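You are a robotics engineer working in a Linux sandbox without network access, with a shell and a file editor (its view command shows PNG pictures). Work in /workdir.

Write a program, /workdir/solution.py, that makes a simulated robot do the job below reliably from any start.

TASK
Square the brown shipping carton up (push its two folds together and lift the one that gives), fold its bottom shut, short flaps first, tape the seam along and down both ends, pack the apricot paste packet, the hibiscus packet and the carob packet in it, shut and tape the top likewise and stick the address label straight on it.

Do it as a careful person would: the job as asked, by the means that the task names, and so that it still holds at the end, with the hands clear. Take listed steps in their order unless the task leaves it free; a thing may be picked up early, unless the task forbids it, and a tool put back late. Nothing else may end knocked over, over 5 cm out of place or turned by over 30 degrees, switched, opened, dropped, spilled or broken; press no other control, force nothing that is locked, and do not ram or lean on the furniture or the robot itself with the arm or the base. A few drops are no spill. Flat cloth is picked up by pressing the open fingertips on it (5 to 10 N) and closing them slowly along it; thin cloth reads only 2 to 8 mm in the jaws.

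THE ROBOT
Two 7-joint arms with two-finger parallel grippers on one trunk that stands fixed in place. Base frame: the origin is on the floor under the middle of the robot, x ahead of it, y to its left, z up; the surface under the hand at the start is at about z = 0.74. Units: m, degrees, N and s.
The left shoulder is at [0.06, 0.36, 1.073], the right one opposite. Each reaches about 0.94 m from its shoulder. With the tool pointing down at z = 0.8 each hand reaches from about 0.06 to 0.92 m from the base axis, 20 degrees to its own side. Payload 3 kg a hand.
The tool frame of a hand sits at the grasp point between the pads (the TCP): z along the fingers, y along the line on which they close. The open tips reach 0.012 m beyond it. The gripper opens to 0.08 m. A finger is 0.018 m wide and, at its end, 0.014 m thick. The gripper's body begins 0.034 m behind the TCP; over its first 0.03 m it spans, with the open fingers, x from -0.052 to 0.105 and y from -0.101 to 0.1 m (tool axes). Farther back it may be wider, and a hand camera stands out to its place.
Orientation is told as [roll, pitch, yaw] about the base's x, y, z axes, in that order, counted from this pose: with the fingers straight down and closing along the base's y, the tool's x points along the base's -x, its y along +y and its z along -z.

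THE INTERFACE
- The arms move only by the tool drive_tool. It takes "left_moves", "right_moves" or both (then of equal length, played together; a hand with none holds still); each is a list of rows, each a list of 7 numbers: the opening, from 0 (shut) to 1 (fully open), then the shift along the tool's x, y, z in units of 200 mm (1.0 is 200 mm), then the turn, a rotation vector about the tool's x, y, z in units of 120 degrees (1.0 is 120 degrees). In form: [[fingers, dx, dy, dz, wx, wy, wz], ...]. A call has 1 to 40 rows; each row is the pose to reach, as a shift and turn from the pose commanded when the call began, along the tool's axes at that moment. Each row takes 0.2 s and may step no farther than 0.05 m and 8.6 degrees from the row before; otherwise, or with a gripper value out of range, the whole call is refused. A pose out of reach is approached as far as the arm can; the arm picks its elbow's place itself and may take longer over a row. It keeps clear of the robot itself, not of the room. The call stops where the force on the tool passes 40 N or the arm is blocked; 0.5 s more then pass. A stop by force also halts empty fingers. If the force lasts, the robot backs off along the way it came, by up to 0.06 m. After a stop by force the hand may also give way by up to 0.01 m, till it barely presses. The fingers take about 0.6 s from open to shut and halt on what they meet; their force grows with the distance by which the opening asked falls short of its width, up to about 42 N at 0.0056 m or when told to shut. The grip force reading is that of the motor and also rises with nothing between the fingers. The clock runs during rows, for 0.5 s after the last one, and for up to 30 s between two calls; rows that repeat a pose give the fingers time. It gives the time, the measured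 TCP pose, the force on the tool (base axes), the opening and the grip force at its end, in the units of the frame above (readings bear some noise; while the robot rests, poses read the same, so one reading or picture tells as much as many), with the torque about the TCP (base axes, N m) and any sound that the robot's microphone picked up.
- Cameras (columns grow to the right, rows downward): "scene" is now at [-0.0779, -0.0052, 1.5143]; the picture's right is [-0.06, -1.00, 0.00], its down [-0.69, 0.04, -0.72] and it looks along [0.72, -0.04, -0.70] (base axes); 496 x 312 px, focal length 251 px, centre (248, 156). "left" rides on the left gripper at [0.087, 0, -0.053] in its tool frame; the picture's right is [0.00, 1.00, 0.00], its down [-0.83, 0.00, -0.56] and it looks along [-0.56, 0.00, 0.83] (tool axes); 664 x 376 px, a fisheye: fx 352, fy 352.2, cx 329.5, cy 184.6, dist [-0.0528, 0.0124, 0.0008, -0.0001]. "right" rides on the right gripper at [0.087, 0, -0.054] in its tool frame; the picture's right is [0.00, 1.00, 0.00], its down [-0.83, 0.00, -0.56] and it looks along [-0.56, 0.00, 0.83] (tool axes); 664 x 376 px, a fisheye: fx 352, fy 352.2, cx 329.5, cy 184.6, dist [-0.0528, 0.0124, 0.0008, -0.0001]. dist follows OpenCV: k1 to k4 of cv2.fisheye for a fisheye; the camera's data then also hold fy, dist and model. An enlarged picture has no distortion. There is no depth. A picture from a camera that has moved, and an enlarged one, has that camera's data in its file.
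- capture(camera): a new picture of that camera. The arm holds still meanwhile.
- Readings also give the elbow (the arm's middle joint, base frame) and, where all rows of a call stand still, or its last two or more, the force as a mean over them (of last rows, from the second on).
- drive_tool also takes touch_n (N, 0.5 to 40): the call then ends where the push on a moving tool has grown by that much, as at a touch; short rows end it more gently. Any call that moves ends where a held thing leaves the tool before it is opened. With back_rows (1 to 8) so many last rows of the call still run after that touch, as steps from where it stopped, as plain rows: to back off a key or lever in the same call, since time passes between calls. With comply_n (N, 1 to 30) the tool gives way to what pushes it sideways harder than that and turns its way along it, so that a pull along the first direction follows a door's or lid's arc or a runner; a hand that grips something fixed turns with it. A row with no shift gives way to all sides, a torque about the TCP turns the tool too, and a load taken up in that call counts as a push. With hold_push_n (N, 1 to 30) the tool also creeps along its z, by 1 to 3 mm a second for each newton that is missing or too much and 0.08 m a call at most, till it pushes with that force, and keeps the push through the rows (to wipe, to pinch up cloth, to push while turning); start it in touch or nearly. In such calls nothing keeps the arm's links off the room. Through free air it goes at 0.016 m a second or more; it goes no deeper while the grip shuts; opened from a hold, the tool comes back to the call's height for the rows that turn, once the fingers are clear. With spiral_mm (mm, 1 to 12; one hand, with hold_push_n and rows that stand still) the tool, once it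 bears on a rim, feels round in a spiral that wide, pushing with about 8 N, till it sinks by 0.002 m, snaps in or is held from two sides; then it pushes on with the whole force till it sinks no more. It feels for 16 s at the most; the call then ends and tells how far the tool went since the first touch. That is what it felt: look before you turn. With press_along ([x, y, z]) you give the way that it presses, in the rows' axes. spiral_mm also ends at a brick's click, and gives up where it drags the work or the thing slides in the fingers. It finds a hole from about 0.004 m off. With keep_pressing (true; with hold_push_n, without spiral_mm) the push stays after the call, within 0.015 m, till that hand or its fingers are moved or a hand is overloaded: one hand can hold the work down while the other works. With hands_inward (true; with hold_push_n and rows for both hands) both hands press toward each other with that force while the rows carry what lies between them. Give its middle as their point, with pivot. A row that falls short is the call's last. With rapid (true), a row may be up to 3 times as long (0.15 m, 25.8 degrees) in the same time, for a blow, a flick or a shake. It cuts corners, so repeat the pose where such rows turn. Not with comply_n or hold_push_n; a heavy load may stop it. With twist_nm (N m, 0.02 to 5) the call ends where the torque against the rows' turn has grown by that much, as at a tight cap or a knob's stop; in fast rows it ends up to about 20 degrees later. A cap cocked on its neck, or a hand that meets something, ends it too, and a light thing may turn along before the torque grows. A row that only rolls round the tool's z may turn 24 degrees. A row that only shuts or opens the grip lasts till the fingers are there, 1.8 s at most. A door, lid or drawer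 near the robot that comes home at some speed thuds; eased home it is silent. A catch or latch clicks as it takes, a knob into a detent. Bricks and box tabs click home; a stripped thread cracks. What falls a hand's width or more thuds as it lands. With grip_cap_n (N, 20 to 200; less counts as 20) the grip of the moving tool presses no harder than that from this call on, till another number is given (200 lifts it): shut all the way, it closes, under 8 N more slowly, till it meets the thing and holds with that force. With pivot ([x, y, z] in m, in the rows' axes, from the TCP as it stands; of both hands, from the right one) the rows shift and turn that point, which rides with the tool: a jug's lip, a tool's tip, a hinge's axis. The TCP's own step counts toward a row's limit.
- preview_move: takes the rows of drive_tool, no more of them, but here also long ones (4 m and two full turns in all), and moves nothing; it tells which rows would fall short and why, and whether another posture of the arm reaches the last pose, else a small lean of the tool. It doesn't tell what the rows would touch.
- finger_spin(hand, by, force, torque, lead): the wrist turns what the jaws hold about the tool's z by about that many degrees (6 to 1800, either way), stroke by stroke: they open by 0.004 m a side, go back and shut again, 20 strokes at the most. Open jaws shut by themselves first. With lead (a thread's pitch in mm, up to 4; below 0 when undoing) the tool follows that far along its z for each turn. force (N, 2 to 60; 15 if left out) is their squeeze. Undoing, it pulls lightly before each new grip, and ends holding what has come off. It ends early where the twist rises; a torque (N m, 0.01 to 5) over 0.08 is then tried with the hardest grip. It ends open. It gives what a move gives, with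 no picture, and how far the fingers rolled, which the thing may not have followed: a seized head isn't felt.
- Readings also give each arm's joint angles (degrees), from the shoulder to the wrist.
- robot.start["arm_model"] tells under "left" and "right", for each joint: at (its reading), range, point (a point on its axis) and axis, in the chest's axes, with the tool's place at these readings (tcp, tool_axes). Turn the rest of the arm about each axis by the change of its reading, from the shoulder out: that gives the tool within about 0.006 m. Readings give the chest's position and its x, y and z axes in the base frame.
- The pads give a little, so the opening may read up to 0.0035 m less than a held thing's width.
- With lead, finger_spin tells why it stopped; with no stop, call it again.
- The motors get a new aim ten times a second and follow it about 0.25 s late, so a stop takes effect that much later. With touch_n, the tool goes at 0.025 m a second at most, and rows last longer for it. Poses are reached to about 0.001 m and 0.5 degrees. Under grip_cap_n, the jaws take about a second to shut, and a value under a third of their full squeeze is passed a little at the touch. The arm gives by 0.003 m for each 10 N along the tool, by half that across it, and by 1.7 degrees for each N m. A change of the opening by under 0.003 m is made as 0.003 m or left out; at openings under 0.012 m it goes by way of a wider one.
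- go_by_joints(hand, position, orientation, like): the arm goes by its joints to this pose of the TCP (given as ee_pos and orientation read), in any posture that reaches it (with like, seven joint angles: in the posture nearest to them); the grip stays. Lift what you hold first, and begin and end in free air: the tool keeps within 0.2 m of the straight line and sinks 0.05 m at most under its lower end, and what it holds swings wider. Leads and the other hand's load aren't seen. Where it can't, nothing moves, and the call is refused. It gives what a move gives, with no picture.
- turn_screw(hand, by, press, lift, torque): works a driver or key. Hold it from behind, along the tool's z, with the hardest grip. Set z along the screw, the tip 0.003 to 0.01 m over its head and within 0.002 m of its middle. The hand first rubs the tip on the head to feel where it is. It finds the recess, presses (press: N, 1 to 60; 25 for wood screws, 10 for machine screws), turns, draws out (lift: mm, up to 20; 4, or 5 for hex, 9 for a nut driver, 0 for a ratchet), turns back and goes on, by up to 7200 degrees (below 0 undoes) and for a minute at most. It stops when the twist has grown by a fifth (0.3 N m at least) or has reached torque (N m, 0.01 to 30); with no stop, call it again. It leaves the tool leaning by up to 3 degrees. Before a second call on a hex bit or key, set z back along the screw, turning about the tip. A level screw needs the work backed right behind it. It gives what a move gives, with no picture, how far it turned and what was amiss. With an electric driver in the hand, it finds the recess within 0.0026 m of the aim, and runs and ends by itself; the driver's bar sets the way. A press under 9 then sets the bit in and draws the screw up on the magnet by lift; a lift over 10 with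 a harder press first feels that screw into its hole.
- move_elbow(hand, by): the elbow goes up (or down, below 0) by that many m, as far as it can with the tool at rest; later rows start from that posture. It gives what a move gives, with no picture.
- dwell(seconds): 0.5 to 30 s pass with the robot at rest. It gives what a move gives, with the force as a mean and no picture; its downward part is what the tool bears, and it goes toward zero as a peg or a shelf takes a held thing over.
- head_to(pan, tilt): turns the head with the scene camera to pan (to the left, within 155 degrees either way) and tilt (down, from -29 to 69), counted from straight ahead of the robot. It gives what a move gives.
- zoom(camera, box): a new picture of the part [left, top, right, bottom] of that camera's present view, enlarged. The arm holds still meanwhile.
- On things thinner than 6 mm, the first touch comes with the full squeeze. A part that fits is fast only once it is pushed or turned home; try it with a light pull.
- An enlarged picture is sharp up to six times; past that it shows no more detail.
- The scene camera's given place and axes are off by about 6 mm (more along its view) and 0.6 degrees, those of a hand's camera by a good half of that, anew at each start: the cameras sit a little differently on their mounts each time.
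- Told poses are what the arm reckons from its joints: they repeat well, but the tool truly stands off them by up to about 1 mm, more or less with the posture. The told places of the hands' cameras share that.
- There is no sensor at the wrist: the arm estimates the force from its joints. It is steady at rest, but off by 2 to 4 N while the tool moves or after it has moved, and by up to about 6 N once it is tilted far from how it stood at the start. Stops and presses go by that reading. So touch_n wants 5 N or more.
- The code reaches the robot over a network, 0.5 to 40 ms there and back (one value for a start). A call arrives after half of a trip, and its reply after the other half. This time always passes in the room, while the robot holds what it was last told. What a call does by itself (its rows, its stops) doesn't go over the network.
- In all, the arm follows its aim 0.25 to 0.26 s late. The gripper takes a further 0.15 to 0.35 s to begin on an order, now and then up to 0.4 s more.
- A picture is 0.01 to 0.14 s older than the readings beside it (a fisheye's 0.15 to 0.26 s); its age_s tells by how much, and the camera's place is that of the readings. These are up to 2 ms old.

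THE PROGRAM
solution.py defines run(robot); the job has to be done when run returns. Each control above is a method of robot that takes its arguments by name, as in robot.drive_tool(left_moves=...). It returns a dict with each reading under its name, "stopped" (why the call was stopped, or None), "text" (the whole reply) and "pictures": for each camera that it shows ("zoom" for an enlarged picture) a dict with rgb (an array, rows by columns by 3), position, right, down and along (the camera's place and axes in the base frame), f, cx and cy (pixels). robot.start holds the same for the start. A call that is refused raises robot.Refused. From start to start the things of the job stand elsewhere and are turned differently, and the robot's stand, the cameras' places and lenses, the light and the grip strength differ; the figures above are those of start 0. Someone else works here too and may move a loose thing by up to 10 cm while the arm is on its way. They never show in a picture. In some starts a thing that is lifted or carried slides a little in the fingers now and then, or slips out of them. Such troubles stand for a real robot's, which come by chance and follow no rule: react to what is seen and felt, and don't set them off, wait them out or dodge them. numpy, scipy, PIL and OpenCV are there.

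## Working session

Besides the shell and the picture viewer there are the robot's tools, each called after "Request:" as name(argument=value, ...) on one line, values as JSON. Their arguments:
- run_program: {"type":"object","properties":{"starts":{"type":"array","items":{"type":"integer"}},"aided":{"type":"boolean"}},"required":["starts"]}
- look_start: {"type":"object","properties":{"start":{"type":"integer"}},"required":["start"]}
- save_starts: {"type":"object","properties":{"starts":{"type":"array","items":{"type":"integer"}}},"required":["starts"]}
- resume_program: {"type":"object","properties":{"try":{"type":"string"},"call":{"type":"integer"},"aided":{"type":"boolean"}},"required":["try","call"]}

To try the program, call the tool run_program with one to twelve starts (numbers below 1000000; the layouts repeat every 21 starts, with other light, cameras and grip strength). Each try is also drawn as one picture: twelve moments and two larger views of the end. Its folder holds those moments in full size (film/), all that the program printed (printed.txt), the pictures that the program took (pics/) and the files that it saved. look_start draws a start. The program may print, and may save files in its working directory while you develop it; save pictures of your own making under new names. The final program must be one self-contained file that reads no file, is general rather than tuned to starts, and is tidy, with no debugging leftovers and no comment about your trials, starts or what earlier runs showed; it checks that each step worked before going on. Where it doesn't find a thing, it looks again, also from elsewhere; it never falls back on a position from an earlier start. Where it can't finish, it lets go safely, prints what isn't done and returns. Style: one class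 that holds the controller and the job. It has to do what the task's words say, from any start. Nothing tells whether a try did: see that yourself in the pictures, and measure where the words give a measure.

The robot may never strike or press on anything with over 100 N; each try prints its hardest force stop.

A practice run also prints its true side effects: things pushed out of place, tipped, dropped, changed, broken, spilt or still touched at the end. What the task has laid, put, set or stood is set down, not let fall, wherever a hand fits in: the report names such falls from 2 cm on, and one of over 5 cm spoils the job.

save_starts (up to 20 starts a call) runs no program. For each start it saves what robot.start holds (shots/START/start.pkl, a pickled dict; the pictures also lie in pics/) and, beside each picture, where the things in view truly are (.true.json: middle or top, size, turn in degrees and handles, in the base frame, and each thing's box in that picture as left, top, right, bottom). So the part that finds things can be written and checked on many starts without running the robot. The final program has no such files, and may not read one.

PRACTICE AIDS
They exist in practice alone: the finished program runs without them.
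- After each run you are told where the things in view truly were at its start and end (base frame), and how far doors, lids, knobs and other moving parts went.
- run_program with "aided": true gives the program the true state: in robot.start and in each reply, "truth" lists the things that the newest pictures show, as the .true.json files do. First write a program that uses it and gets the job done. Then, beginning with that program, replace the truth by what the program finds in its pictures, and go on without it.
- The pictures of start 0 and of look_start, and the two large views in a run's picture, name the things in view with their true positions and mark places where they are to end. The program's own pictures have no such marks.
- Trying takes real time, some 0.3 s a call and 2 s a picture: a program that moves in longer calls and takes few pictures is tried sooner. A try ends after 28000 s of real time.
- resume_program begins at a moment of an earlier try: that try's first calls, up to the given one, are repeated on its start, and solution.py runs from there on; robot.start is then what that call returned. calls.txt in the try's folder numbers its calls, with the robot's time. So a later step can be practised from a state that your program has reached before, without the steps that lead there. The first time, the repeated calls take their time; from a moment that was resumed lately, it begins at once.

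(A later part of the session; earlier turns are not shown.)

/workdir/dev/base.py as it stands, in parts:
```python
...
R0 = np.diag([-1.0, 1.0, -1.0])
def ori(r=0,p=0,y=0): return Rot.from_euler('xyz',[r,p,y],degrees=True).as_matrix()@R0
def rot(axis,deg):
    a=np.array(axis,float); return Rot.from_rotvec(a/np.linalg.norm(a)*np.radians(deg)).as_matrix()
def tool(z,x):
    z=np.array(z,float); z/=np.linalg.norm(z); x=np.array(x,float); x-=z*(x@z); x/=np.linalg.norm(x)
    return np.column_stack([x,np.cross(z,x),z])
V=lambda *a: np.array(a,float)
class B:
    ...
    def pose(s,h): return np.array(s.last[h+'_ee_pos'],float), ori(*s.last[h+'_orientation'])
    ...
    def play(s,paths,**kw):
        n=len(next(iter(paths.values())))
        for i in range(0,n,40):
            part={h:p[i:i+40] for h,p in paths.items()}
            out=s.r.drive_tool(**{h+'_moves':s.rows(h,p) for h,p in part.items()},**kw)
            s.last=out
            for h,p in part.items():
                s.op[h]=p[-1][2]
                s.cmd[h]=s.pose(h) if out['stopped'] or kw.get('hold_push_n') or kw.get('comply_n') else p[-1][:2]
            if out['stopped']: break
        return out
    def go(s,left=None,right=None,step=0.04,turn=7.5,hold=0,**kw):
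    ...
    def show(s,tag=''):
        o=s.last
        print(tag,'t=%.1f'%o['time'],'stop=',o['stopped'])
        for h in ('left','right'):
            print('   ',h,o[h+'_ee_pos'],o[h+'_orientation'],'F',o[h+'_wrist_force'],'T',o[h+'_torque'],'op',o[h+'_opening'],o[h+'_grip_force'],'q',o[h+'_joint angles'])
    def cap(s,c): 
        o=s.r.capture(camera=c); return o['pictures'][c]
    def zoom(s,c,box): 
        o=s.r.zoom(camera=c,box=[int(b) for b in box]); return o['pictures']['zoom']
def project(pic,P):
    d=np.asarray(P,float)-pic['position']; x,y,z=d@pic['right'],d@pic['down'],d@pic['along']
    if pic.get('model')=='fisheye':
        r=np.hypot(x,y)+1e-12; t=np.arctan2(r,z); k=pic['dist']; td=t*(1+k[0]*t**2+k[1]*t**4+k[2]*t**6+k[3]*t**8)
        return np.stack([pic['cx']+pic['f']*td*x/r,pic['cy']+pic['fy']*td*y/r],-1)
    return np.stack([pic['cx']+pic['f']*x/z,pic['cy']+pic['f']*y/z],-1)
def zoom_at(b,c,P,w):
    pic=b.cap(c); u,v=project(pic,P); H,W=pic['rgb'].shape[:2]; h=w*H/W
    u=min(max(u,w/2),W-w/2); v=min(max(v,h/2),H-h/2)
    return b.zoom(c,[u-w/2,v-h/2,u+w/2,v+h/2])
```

View /workdir/runs/002_start0/film.png

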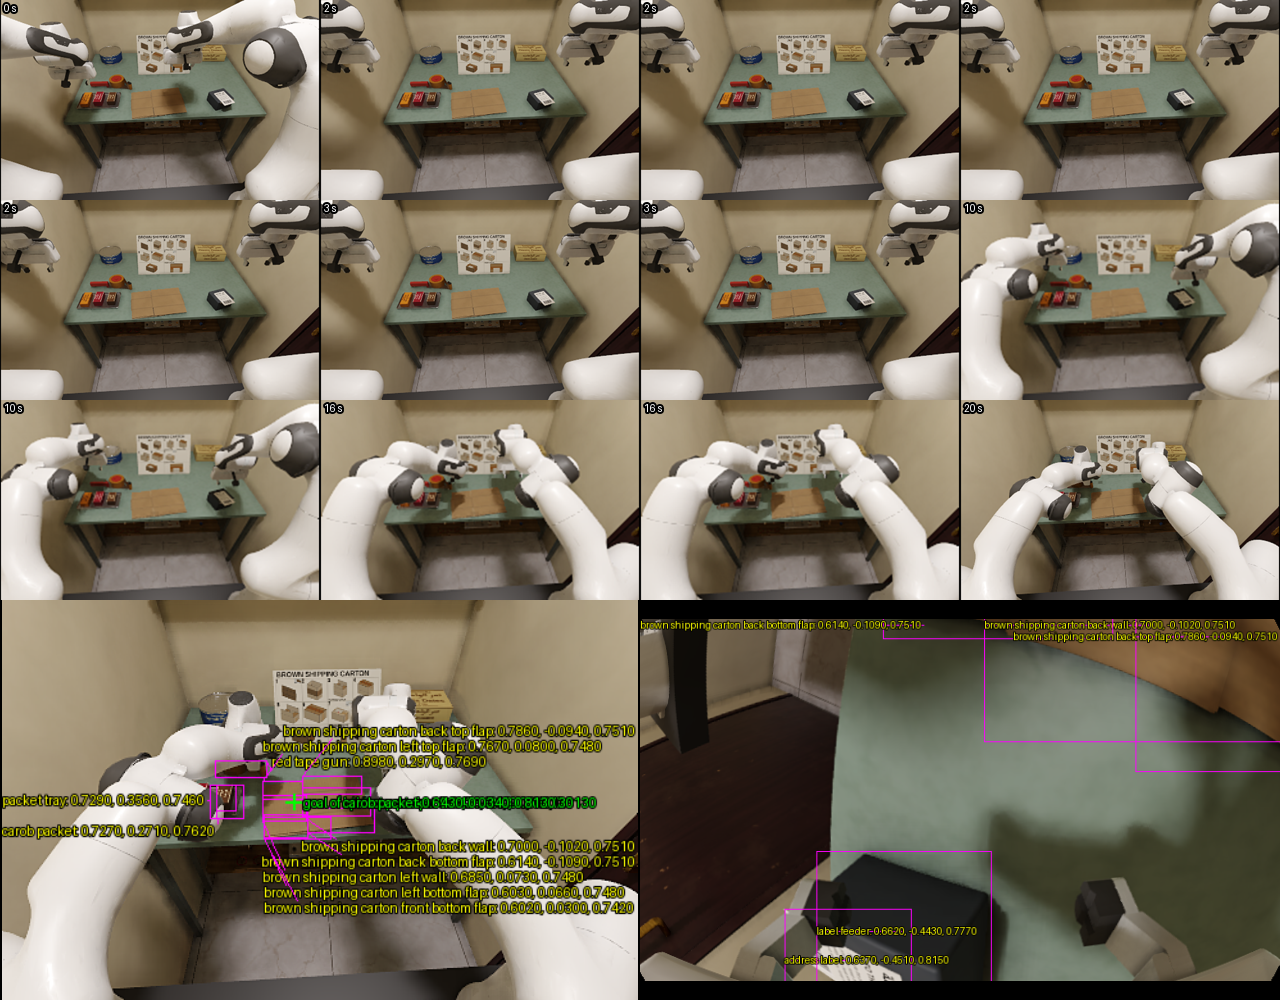

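```bash
cd /workdir; cat > dev/mont.py <<'EOF'
import sys
from PIL import Image, ImageDraw
# mont.py out cols scale files...
out,cols,sc=sys.argv[1],int(sys.argv[2]),float(sys.argv[3])
ims=[Image.open(f).convert('RGB') for f in sys.argv[4:]]
W=int(max(i.size[0] for i in ims)*sc); H=int(max(i.size[1] for i in ims)*sc)
m=Image.new('RGB',(W*cols,H*((len(ims)+cols-1)//cols)))
for k,(i,f) in enumerate(zip(ims,sys.argv[4:])):
    i=i.resize((int(i.size[0]*sc),int(i.size[1]*sc)),Image.LANCZOS)
    ImageDraw.Draw(i).text((3,3),f.split('/')[-1],fill=(255,255,0))
    m.paste(i,((k%cols)*W,(k//cols)*H))
m.save(out)
EOF
P=runs/002_start0/pics; python3 dev/mont.py tmp/a.png 1 2.5 $P/003_zoom.png; python3 dev/mont.py tmp/b.png 2 1.5 $P/005_zoom.png $P/007_zoom.png; python3 dev/mont.py tmp/c.png 2 1 $P/009_right.png $P/013_right.png $P/014_left.png $P/016_right.png $P/017_left.png $P/022_left.png
```

```text
(no output)
```

View /workdir/tmp/a.png

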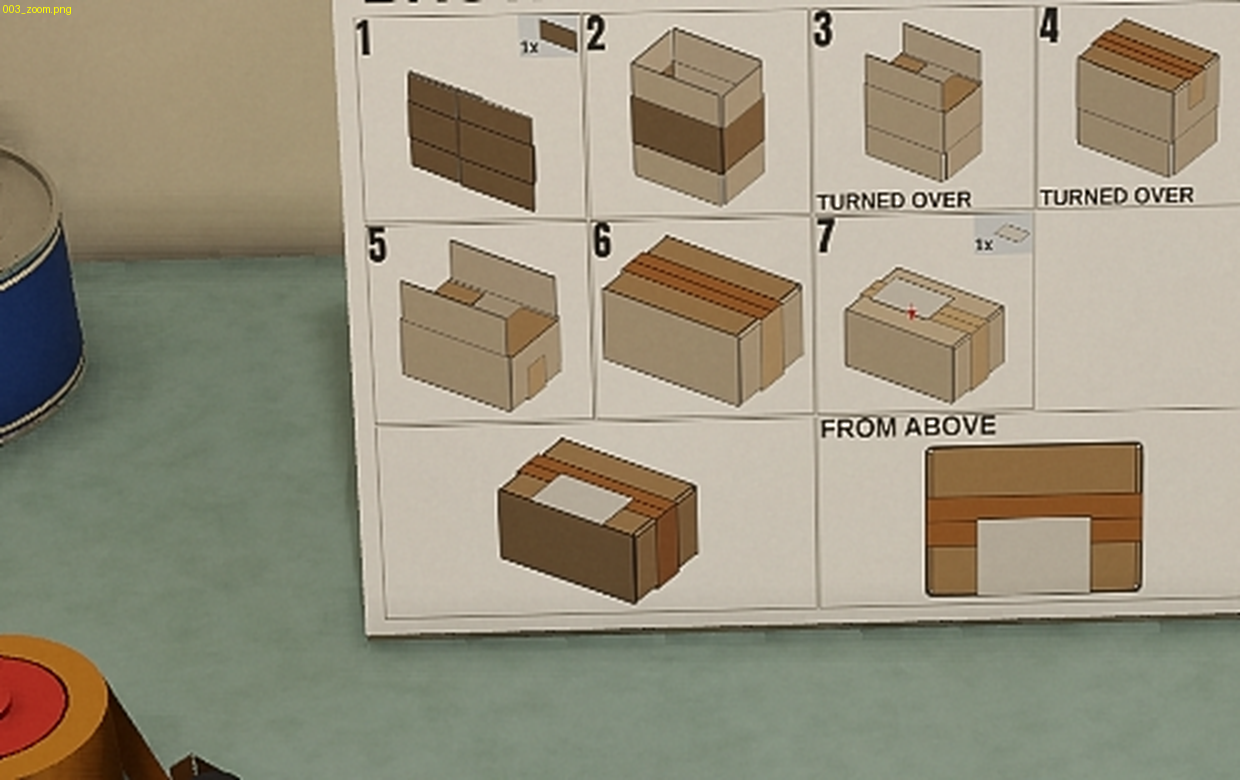

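View /workdir/tmp/b.png

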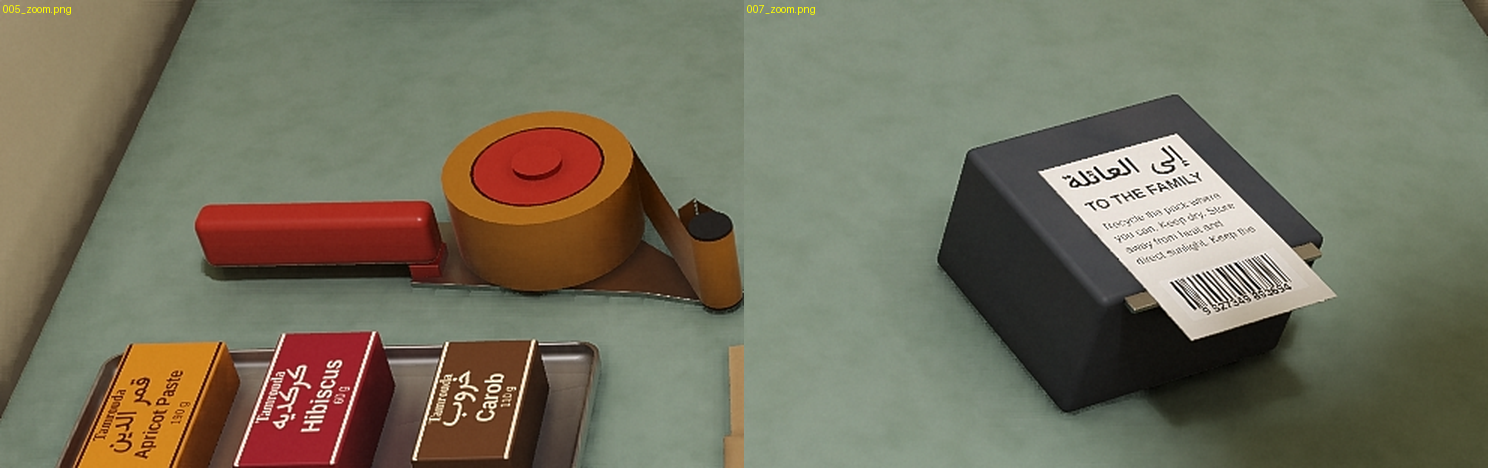

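View /workdir/tmp/c.png

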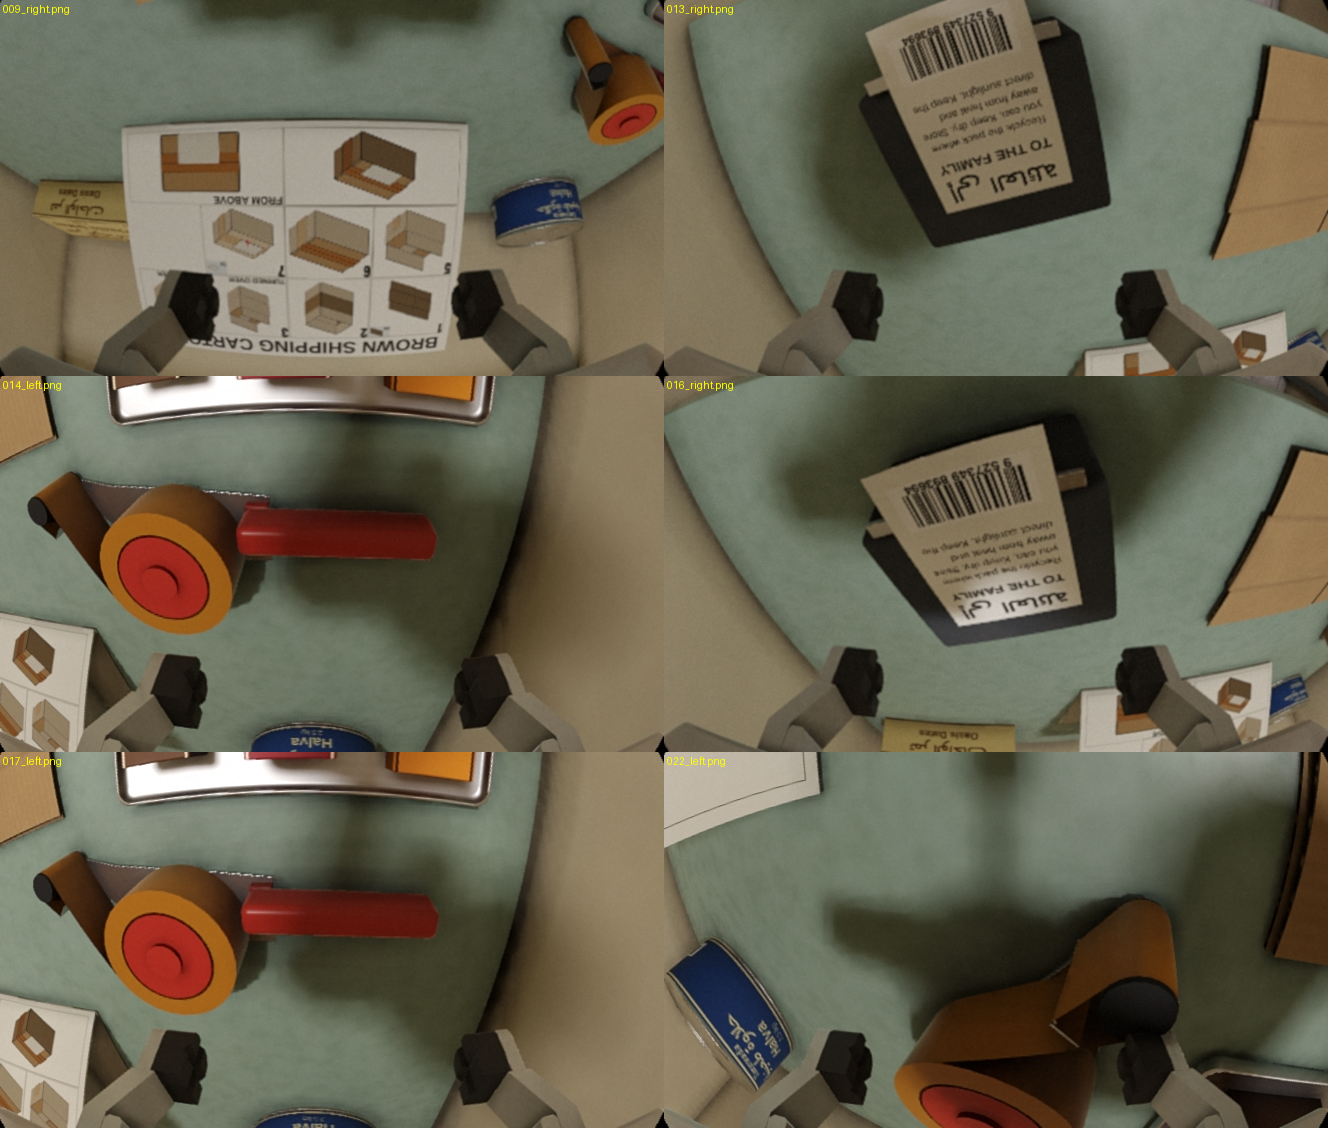

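```bash
cd /workdir; cat > dev/kin.py <<'EOF'
def _rod(a,t):
    K=np.array([[0,-a[2],a[1]],[a[2],0,-a[0]],[-a[1],a[0],0]]); return np.eye(3)+math.sin(t)*K+(1-math.cos(t))*K@K
class Kin:
    def __init__(s,start,h):
        m=start['arm_model'][h]; c=np.array(start['chest position'])
        s.at=np.array(m['at']); s.lo,s.hi=np.array(m['range']).T
        s.pt=np.array(m['point'])+c; s.ax=np.array(m['axis']); s.ax/=np.linalg.norm(s.ax,axis=1)[:,None]
        s.tcp=np.array(m['tcp'])+c; s.R=Rot.from_matrix(np.array(m['tool_axes']).T).as_matrix()
    def chain(s,q):
        R=np.eye(3); t=np.zeros(3); P=[];A=[]
        for i in range(7):
            p=R@s.pt[i]+t; a=R@s.ax[i]; P.append(p);A.append(a)
            M=_rod(a,math.radians(q[i]-s.at[i])); R=M@R; t=M@(t-p)+p
        return R@s.tcp+t,R@s.R,np.array(P),np.array(A)
    def ik(s,p,R,q,rest=None,it=60,margin=3):
        q=np.array(q,float); lo=s.lo+margin; hi=s.hi-margin; lo=lo.copy(); lo[3]=max(lo[3],30)
        for k in range(it):
            x,M,P,A=s.chain(q)
            e=np.r_[p-x,0.3*Rot.from_matrix(R@M.T).as_rotvec()]
            J=np.vstack([np.cross(A,x-P).T,0.3*A.T])
            g=np.zeros(7)
            if k<it-8:
                u=(2*q-s.lo-s.hi)/(s.hi-s.lo); g=-0.25*u**5
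                if rest is not None: g=g+0.2*np.radians(rest-q)
            free=np.ones(7)
            for _ in range(3):
                Jf=J*free; Ji=Jf.T@np.linalg.inv(Jf@Jf.T+2e-5*np.eye(6))
                d=Ji@e+(g*free-Ji@(Jf@g)); d=np.degrees(d); d*=min(1,15/max(abs(d).max(),1e-9))
                hit=((q<=lo)&(d<0))|((q>=hi)&(d>0))
                if not hit.any(): break
                free[hit]=0
            q=np.clip(q+d,lo,hi)
        x,M,_,_=s.chain(q)
        return q,np.linalg.norm(p-x)+0.3*np.linalg.norm(Rot.from_matrix(R@M.T).as_rotvec())
EOF
cat > dev/t1.py <<'EOF'
exec(open('dev/base.py').read()); exec(open('dev/kin.py').read())
import pickle
d=pickle.load(open('shots/0/start.pkl','rb'))
K={h:Kin(d,h) for h in ('left','right')}
for h,q in (('left',[22.7,72.8,-18.5,47.3,16.6,41.6,99.5]),('right',[57.6,35.3,-65.3,128.9,62.5,36.1,-51.9]),('right',[26.6,41.1,-4.7,87.0,-28.9,22.0,48.1])):
    x,M,P,A=K[h].chain(q); print(x,Rot.from_matrix(M@R0).as_euler('xyz',degrees=True))
for h in K:
    x,M,P,A=K[h].chain(np.zeros(7)); print(h,np.round(x,4),np.round(M,3),np.round(P,4),np.round(A,3),sep='\n')
def ray(pic,uv):
    u,v=uv
    return pic['along']+pic['right']*(u-pic['cx'])/pic['f']+pic['down']*(v-pic['cy'])/pic['f']
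def hit(pic,uv,z):
    r=ray(pic,uv); return pic['position']+r*(z-pic['position'][2])/r[2]
p=d['pictures']['scene']
for uv in [(100,193),(415,179),(355,81),(145,86),(213,115),(293,113)]: print(uv,hit(p,uv,0.74))
EOF
python3 dev/t1.py
```

```text
[0.89385949 0.16629809 0.81922549] [-20.84015231   0.33569394  89.86618021]
[ 0.61621651 -0.44697393  0.89339127] [  0.10628109 -13.62415657   0.10092175]
[ 0.80018447 -0.05009014  0.95034595] [  0.04731027 -35.07766673  -0.11504428]
left
[-0.0279  0.36    1.98  ]
[[ 1. -0.  0.]
 [ 0.  1.  0.]
 [-0. -0.  1.]]
[[ 0.0601  0.36    1.073 ]
 [ 0.0601  0.36    1.073 ]
 [ 0.06    0.36    1.389 ]
 [ 0.1426  0.36    1.389 ]
 [ 0.06    0.36    1.773 ]
 [ 0.06    0.36    1.773 ]
 [-0.0279  0.36    1.88  ]]
[[ 0.  0. -1.]
 [-0.  1.  0.]
 [ 0. -0. -1.]
 [-0.  1. -0.]
 [ 0. -0. -1.]
 [-0.  1. -0.]
 [-0. -0. -1.]]
right
[-0.0279 -0.36    1.9799]
[[ 1. -0. -0.]
 [ 0.  1. -0.]
 [ 0.  0.  1.]]
[[ 0.0601 -0.36    1.073 ]
 [ 0.0601 -0.36    1.073 ]
 [ 0.0601 -0.36    1.389 ]
 [ 0.1426 -0.36    1.389 ]
 [ 0.0601 -0.36    1.7729]
 [ 0.0601 -0.36    1.7729]
 [-0.0279 -0.36    1.8799]]
[[ 0.  0.  1.]
 [ 0.  1.  0.]
 [-0. -0.  1.]
 [-0.  1. -0.]
 [ 0. -0.  1.]
 [-0.  1.  0.]
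 [-0. -0.  1.]]
(100, 193) [0.55033104 0.52667666 0.74      ]
(415, 179) [ 0.54544343 -0.71997172  0.74      ]
(355, 81) [ 1.36690405 -0.77895225  0.74      ]
(145, 86) [1.38277084 0.54751685 0.74      ]
(213, 115) [1.04435776 0.1134158  0.74      ]
(293, 113) [ 1.0369515  -0.31533075  0.74      ]
```

Request:
save_starts(starts=[20,21,22,25,37,41])

```text
shots/20: start.pkl, pics/000_scene.true.json, pics/000_right.true.json, pics/000_left.true.json
shots/21: start.pkl, pics/000_scene.true.json, pics/000_right.true.json, pics/000_left.true.json
shots/22: start.pkl, pics/000_scene.true.json, pics/000_right.true.json, pics/000_left.true.json
shots/25: start.pkl, pics/000_scene.true.json, pics/000_right.true.json, pics/000_left.true.json
shots/37: start.pkl, pics/000_scene.true.json, pics/000_right.true.json, pics/000_left.true.json
shots/41: start.pkl, pics/000_scene.true.json, pics/000_right.true.json, pics/000_left.true.json
```

```bash
cd /workdir; cat > dev/t2.py <<'EOF'
exec(open('dev/base.py').read())
import pickle,json
def top(pic,x0,x1,y0,y1,res,z=0.74):
    xs=np.arange(x1,x0,-res); ys=np.arange(y1,y0,-res)
    X,Y=np.meshgrid(xs,ys,indexing='ij'); P=np.stack([X,Y,np.full_like(X,z)],-1)
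    uv=project(pic,P).astype(np.float32)
    return cv2.remap(pic['rgb'],uv[...,0],uv[...,1],cv2.INTER_LINEAR)
ims=[]
for i in [1,4,16,20,0,14]:
    d=pickle.load(open(f'shots/{i}/start.pkl','rb'))
    im=top(d['pictures']['scene'],-0.1,1.5,-0.9,1.2,0.004)
    for h,s in (('l',0.36),('r',-0.36)):
        c=(int((1.2-s)/0.004),int((1.5-0.06)/0.004)); cv2.circle(im,c,4,(255,0,0),-1); cv2.circle(im,c,int(0.80/0.004),(255,0,0),1); cv2.circle(im,c,int(0.9/0.004),(255,255,0),1)
    cv2.putText(im,str(i),(5,20),0,0.7,(255,255,0),2); ims.append(im)
Image.fromarray(np.vstack([np.hstack(ims[:3]),np.hstack(ims[3:])])).save('tmp/a.png')
for i in [20,21,22,25,37,41]:
    T={}
    for c in ['scene','left','right']:
        for t in json.load(open(f'shots/{i}/pics/000_{c}.true.json'))['things']: T[t['name']]=t
    print(i,[(n[:14],t['centre'][:2],t['yaw']) for n,t in T.items() if 'centre' in t and 'size' in t and 'packet' not in n[-6:]])
EOF
python3 dev/t2.py
```

```text
20 [('brown shipping', [0.745, -0.065], -90.0), ('address label', [0.689, -0.41], -90.0), ('packet tray', [0.705, 0.28], -90.0), ('label feeder', [0.715, -0.41], -90.0), ('red tape gun', [0.895, 0.29], -90.0)]
21 [('brown shipping', [0.688, 0.038], -85.0), ('address label', [0.637, -0.451], -73.0), ('packet tray', [0.729, 0.356], -91.0), ('label feeder', [0.661, -0.443], -73.0)]
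22 [('brown shipping', [0.641, 0.333], 55.0), ('address label', [0.802, 0.164], -59.0), ('packet tray', [0.376, 0.597], 153.0), ('red tape gun', [0.501, 0.776], -51.0)]
25 [('brown shipping', [0.562, 0.436], -45.0), ('address label', [0.824, 0.167], -58.0), ('packet tray', [0.334, 0.651], -48.0)]
37 [('brown shipping', [0.586, 0.387], -44.0), ('address label', [0.802, 0.111], -32.0), ('packet tray', [0.352, 0.614], -51.0), ('red tape gun', [0.484, 0.777], -45.0)]
41 [('brown shipping', [0.745, -0.065], -90.0), ('address label', [0.689, -0.41], -90.0), ('packet tray', [0.705, 0.28], -90.0), ('label feeder', [0.715, -0.41], -90.0)]
```

View /workdir/tmp/a.png

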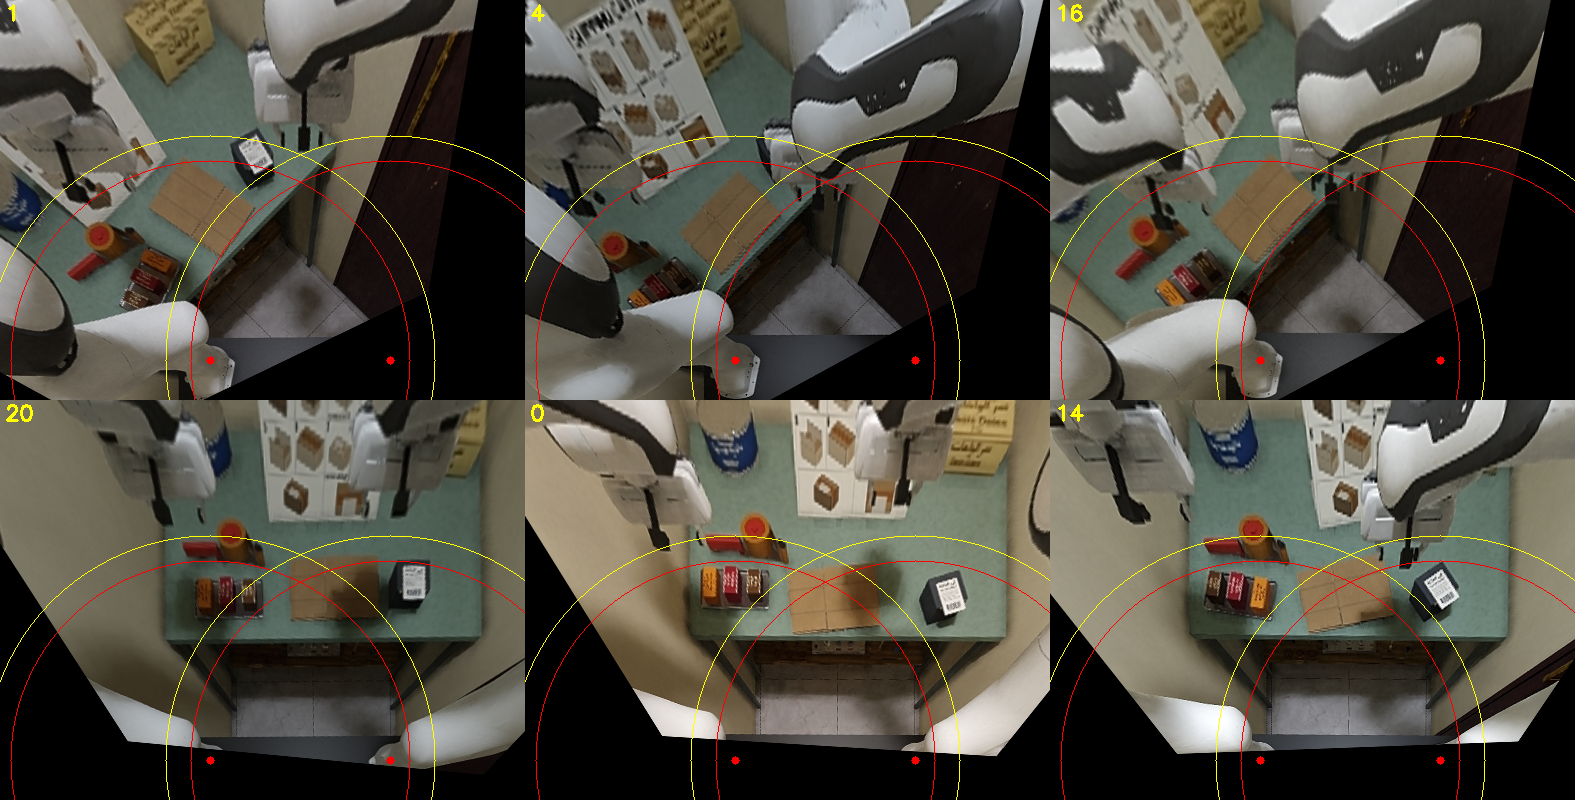

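```bash
cd /workdir; python3 - <<'EOF'
s=open('dev/base.py').read()
s=s.replace("""                s.cmd[h]=s.pose(h) if out['stopped'] or kw.get('hold_push_n') or kw.get('comply_n') else p[-1][:2]
            if out['stopped']: break
""","""                s.cmd[h]=s.pose(h) if out['stopped'] or kw.get('hold_push_n') or kw.get('comply_n') or short else p[-1][:2]
            if out['stopped'] or short: break
""")
s=s.replace("""            s.last=out
            for h,p""","""            s.last=out
            note=[l for l in out['text'].split('\\n') if l.split(':')[0] not in out or l.startswith('stopped')]
            short=any('short' in l or 'reach' in l for l in note)
            if note: print('NOTE',note)
            for h,p""")
s+='''
def truth(out):
    return {t['name'].replace('brown shipping carton','C').strip():t for t in out.get('truth',[])}
def tshow(out):
    T=truth(out); s=''
    for n,t in T.items():
        if 'now' in t: s+=' %s=%.0f'%(''.join(w[0] for w in n.split()[1:]),t['now'])
    for n in ('C','red tape gun','address label'):
        if n in T: s+=' | %s %s y%s t%s'%(n,T[n]['centre'],T[n]['yaw'],T[n]['tilt'])
    print('   T',s)
'''
open('dev/base.py','w').write(s)
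EOF
cat > dev/e2.py <<'EOF'
def run(robot):
    b=B(robot)
    o=b.go(left=(V(0.55,0.1,1.15),),right=(V(0.5,-0.45,1.15),)); print(o['text'])
    zoom_at(b,'scene',V(0.88,0.3,0.77),90)
    # hand seen from its side
    b.go(left=(V(0.45,0.0,1.15),tool((0,-1,0),(0,0,1)),1)); b.show()
    b.go(left=(V(0.45,0.0,1.15),tool((0,-1,0),(0.6,0,0.8)),1)); b.show()
    zoom_at(b,'scene',V(0.45,0.1,1.15),180)
    zoom_at(b,'scene',V(0.45,0.04,1.15),83)
    b.go(left=(V(0.45,0.0,1.15),tool((0,-1,0),(-0.8,0,0.6)),1)); b.show()
    zoom_at(b,'scene',V(0.45,0.1,1.15),180)
    zoom_at(b,'scene',V(0.45,0.04,1.15),83)
    b.go(left=(V(0.6,0.2,1.05),ori(0,0,0),1)); b.show()
    # gun from right above
    o=b.go(left=(V(0.99,0.3,1.0),ori(0,0,0),1)); b.show(); print(o['text'])
    b.go(left=(V(0.84,0.3,0.9),ori(0,0,0),1)); b.show()
    b.cap('left'); b.zoom('left',[150,0,520,376])
    b.go(left=(V(0.8,0.17,0.93),ori(0,0,0),1)); b.show()
    b.go(left=(V(0.82,0.17,0.86),ori(0,0,0),1)); b.show()
    b.cap('left'); o=robot.zoom(camera='left',box=[232,50,432,250]); print(o['text']); print(truth(o).get('red tape gun'))
    b.go(left=(V(0.82,0.41,0.87),ori(0,0,0),1)); b.show()
    b.cap('left'); o=robot.zoom(camera='left',box=[182,50,482,350])
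    b.go(left=(V(0.7,0.1,1.0),ori(0,0,0),1))
    # probing the table with a leaning hand
    for t in (0,20,35,50,65,-20,-35):
        R=tool((0,math.sin(math.radians(t)),-math.cos(math.radians(t))),(0,math.cos(math.radians(t)),math.sin(math.radians(t))))
        R=rot((0,0,1),0)@R
        b.go(left=(V(0.55,0.45,1.15),),right=(V(0.70,-0.24,0.92),R,0))
        b.go(right=(V(0.70,-0.24,0.83),))
        o=b.go(right=(V(0.70,-0.24,0.73),),touch_n=6,step=0.01); b.show('lean %d'%t)
        b.go(right=(V(0.70,-0.24,0.92),))
EOF
cat dev/base.py dev/e2.py > solution.py
```

```text
(no output)
```

Request:
run_program(starts=[0], aided=true)

```text
start 0: the program ran to its end; ended at 83 s after 55 calls; force stops 0; side effects: none; picture: runs/004_start0/film.png
truly, at the start (base frame, m): brown shipping carton middle [0.688, 0.038, 0.742], turned -85.0 degrees; apricot paste packet middle [0.73, 0.441, 0.759], turned -1.0 degrees; brown shipping carton inside top [0.643, 0.034, 0.813], turned -85.0 degrees; hibiscus packet middle [0.729, 0.356, 0.764], turned -1.0 degrees; carob packet middle [0.727, 0.271, 0.762], turned -1.0 degrees; address label middle [0.637, -0.451, 0.815], turned -73.0 degrees; brown shipping carton back wall middle [0.7, -0.102, 0.751], turned to 178.0 degrees (shut 90.0, open 0.0); brown shipping carton back bottom flap middle [0.614, -0.109, 0.751], turned to 0.0 degrees (shut 90.0, open 0.0); brown shipping carton back top flap middle [0.786, -0.094, 0.751], turned to 0.0 degrees (shut 90.0, open 0.0); packet tray middle [0.729, 0.356, 0.746], turned -91.0 degrees; brown shipping carton front bottom flap middle [0.602, 0.03, 0.742], turned to 0.0 degrees (shut 90.0, open 0.0); brown shipping carton left wall middle [0.685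, 0.073, 0.748], turned to 2.0 degrees (shut 90.0, open 0.0); brown shipping carton front top flap middle [0.774, 0.045, 0.742], turned to 0.0 degrees (shut 90.0, open 0.0); brown shipping carton left bottom flap middle [0.603, 0.066, 0.748], turned to 0.0 degrees (shut 90.0, open 0.0); label feeder middle [0.662, -0.443, 0.777], turned -73.0 degrees; brown shipping carton left top flap middle [0.767, 0.08, 0.748], turned to 0.0 degrees (shut 90.0, open 0.0)
truly, at the end (base frame, m): brown shipping carton middle [0.688, 0.038, 0.742], turned -85.0 degrees; apricot paste packet middle [0.73, 0.441, 0.759], turned -1.0 degrees; brown shipping carton inside top [0.643, 0.034, 0.813], turned -85.0 degrees; hibiscus packet middle [0.729, 0.356, 0.764], turned -1.0 degrees; carob packet middle [0.727, 0.271, 0.762], turned -1.0 degrees; address label middle [0.637, -0.451, 0.815], turned -73.0 degrees; brown shipping carton back wall middle [0.7, -0.101, 0.751], turned to 178.0 degrees (shut 90.0, open 0.0); brown shipping carton back bottom flap middle [0.614, -0.109, 0.751], turned to 0.0 degrees (shut 90.0, open 0.0); brown shipping carton back top flap middle [0.786, -0.094, 0.751], turned to 0.0 degrees (shut 90.0, open 0.0); label feeder middle [0.662, -0.443, 0.777], turned -73.0 degrees; brown shipping carton front bottom flap middle [0.602, 0.03, 0.742], turned to 0.0 degrees (shut 90.0, open 0.0); brown shipping carton front top flap middle [0.774, 0.046, 0.742], turned to 0.0 degrees (shut 90.0, open 0.0); brown shipping carton left wall middle [0.685, 0.073, 0.748], turned to 2.0 degrees (shut 90.0, open 0.0); brown shipping carton left bottom flap middle [0.603, 0.066, 0.748], turned to 0.0 degrees (shut 90.0, open 0.0); brown shipping carton left top flap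 middle [0.767, 0.08, 0.748], turned to 0.0 degrees (shut 90.0, open 0.0); parcel leaflet middle [1.114, -0.104, 0.873], turned -91.0 degrees
truly, parts that move: brown shipping carton back wall turns from 90 (shut) to 0 (open) degrees: 178 at the start, 178 to 178 on the way, 178 at the end; brown shipping carton back bottom flap turns from 90 (shut) to 0 (open) degrees: 0 at the start, 0 to 0 on the way, 0 at the end; brown shipping carton back top flap turns from 90 (shut) to 0 (open) degrees: 0 at the start, 0 to 0 on the way, 0 at the end; brown shipping carton front bottom flap turns from 90 (shut) to 0 (open) degrees: 0 at the start, 0 to 0 on the way, 0 at the end; brown shipping carton left wall turns from 90 (shut) to 0 (open) degrees: 2 at the start, 2 to 2 on the way, 2 at the end; brown shipping carton front top flap turns from 90 (shut) to 0 (open) degrees: 0 at the start, 0 to 0 on the way, 0 at the end; brown shipping carton left bottom flap turns from 90 (shut) to 0 (open) degrees: 0 at the start, 0 to 0 on the way, 0 at the end; brown shipping carton left top flap turns from 90 (shut) to 0 (open) degrees: 0 at the start, 0 to 0 on the way, 0 at the end
s the tool got"]
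lean 50 t=59.5 stop= stopped in row 8 (right hand): the force on the tool changed by as much as was asked; the commanded pose now lies on the row's line, as far along as the tool got
    left [0.4046, 0.4131, 1.1685] [-0.1, -0.2, 0.0] F [1.6, 0.4, -0.9] T [-0.04, 0.16, -0.06] op 0.08 0.1 q [-5.0, -38.6, -3.0, 140.1, -1.8, 78.3, -6.9]
    right [0.7003, -0.2389, 0.7623] [0.2, 49.5, -89.9] F [-10.3, -0.1, 21.0] T [-2.85, -0.57, -1.17] op 0.0 32.7 q [-13.5, 51.0, 16.8, 96.9, 51.7, 49.3, 47.2]
NOTE ["stopped in row 4 (right hand): the force on the tool changed by as much as was asked; the commanded pose now lies on the row's line, as far along as the tool got"]
lean 65 t=65.2 stop= stopped in row 4 (right hand): the force on the tool changed by as much as was asked; the commanded pose now lies on the row's line, as far along as the tool got
    left [0.4046, 0.4131, 1.1685] [-0.1, -0.2, 0.0] F [0.9, 0.3, -0.7] T [0.02, 0.07, -0.19] op 0.08 0.0 q [-5.0, -38.6, -3.0, 140.1, -1.8, 78.3, -6.9]
    right [0.7004, -0.2406, 0.8043] [-0.3, 65.0, -90.3] F [0.6, 0.4, -1.0] T [0.26, -0.22, -0.14] op 0.0 32.2 q [-19.4, 51.4, 19.1, 95.3, 58.9, 62.8, 42.1]
NOTE ["stopped in row 9 (right hand): the force on the tool changed by as much as was asked; the commanded pose now lies on the row's line, as far along as the tool got"]
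lean -20 t=74.6 stop= stopped in row 9 (right hand): the force on the tool changed by as much as was asked; the commanded pose now lies on the row's line, as far along as the tool got
    left [0.4046, 0.4131, 1.1685] [-0.1, -0.2, 0.0] F [0.8, -0.2, -1.2] T [-0.01, -0.01, -0.12] op 0.08 0.1 q [-5.0, -38.6, -3.0, 140.1, -1.8, 78.3, -6.9]
    right [0.6994, -0.2396, 0.7546] [0.0, -19.6, -89.7] F [-0.3, -0.5, -1.4] T [0.08, 0.2, 0.17] op 0.0 32.1 q [35.8, 50.9, -24.0, 96.8, -0.2, 41.3, 108.9]
NOTE ["stopped in row 8 (right hand): the force on the tool changed by as much as was asked; the commanded pose now lies on the row's line, as far along as the tool got"]
lean -35 t=81.9 stop= stopped in row 8 (right hand): the force on the tool changed by as much as was asked; the commanded pose now lies on the row's line, as far along as the tool got
    left [0.4047, 0.413, 1.1685] [-0.1, -0.2, 0.0] F [0.0, -0.9, -1.5] T [0.2, 0.04, -0.11] op 0.08 0.0 q [-5.0, -38.6, -3.0, 140.1, -1.8, 78.3, -6.9]
    right [0.7005, -0.2404, 0.7648] [0.1, -34.9, -90.4] F [-2.3, 0.1, -1.8] T [0.02, 0.1, 0.05] op 0.0 32.6 q [52.8, 62.0, -42.3, 91.1, 6.5, 51.5, 109.8]
```

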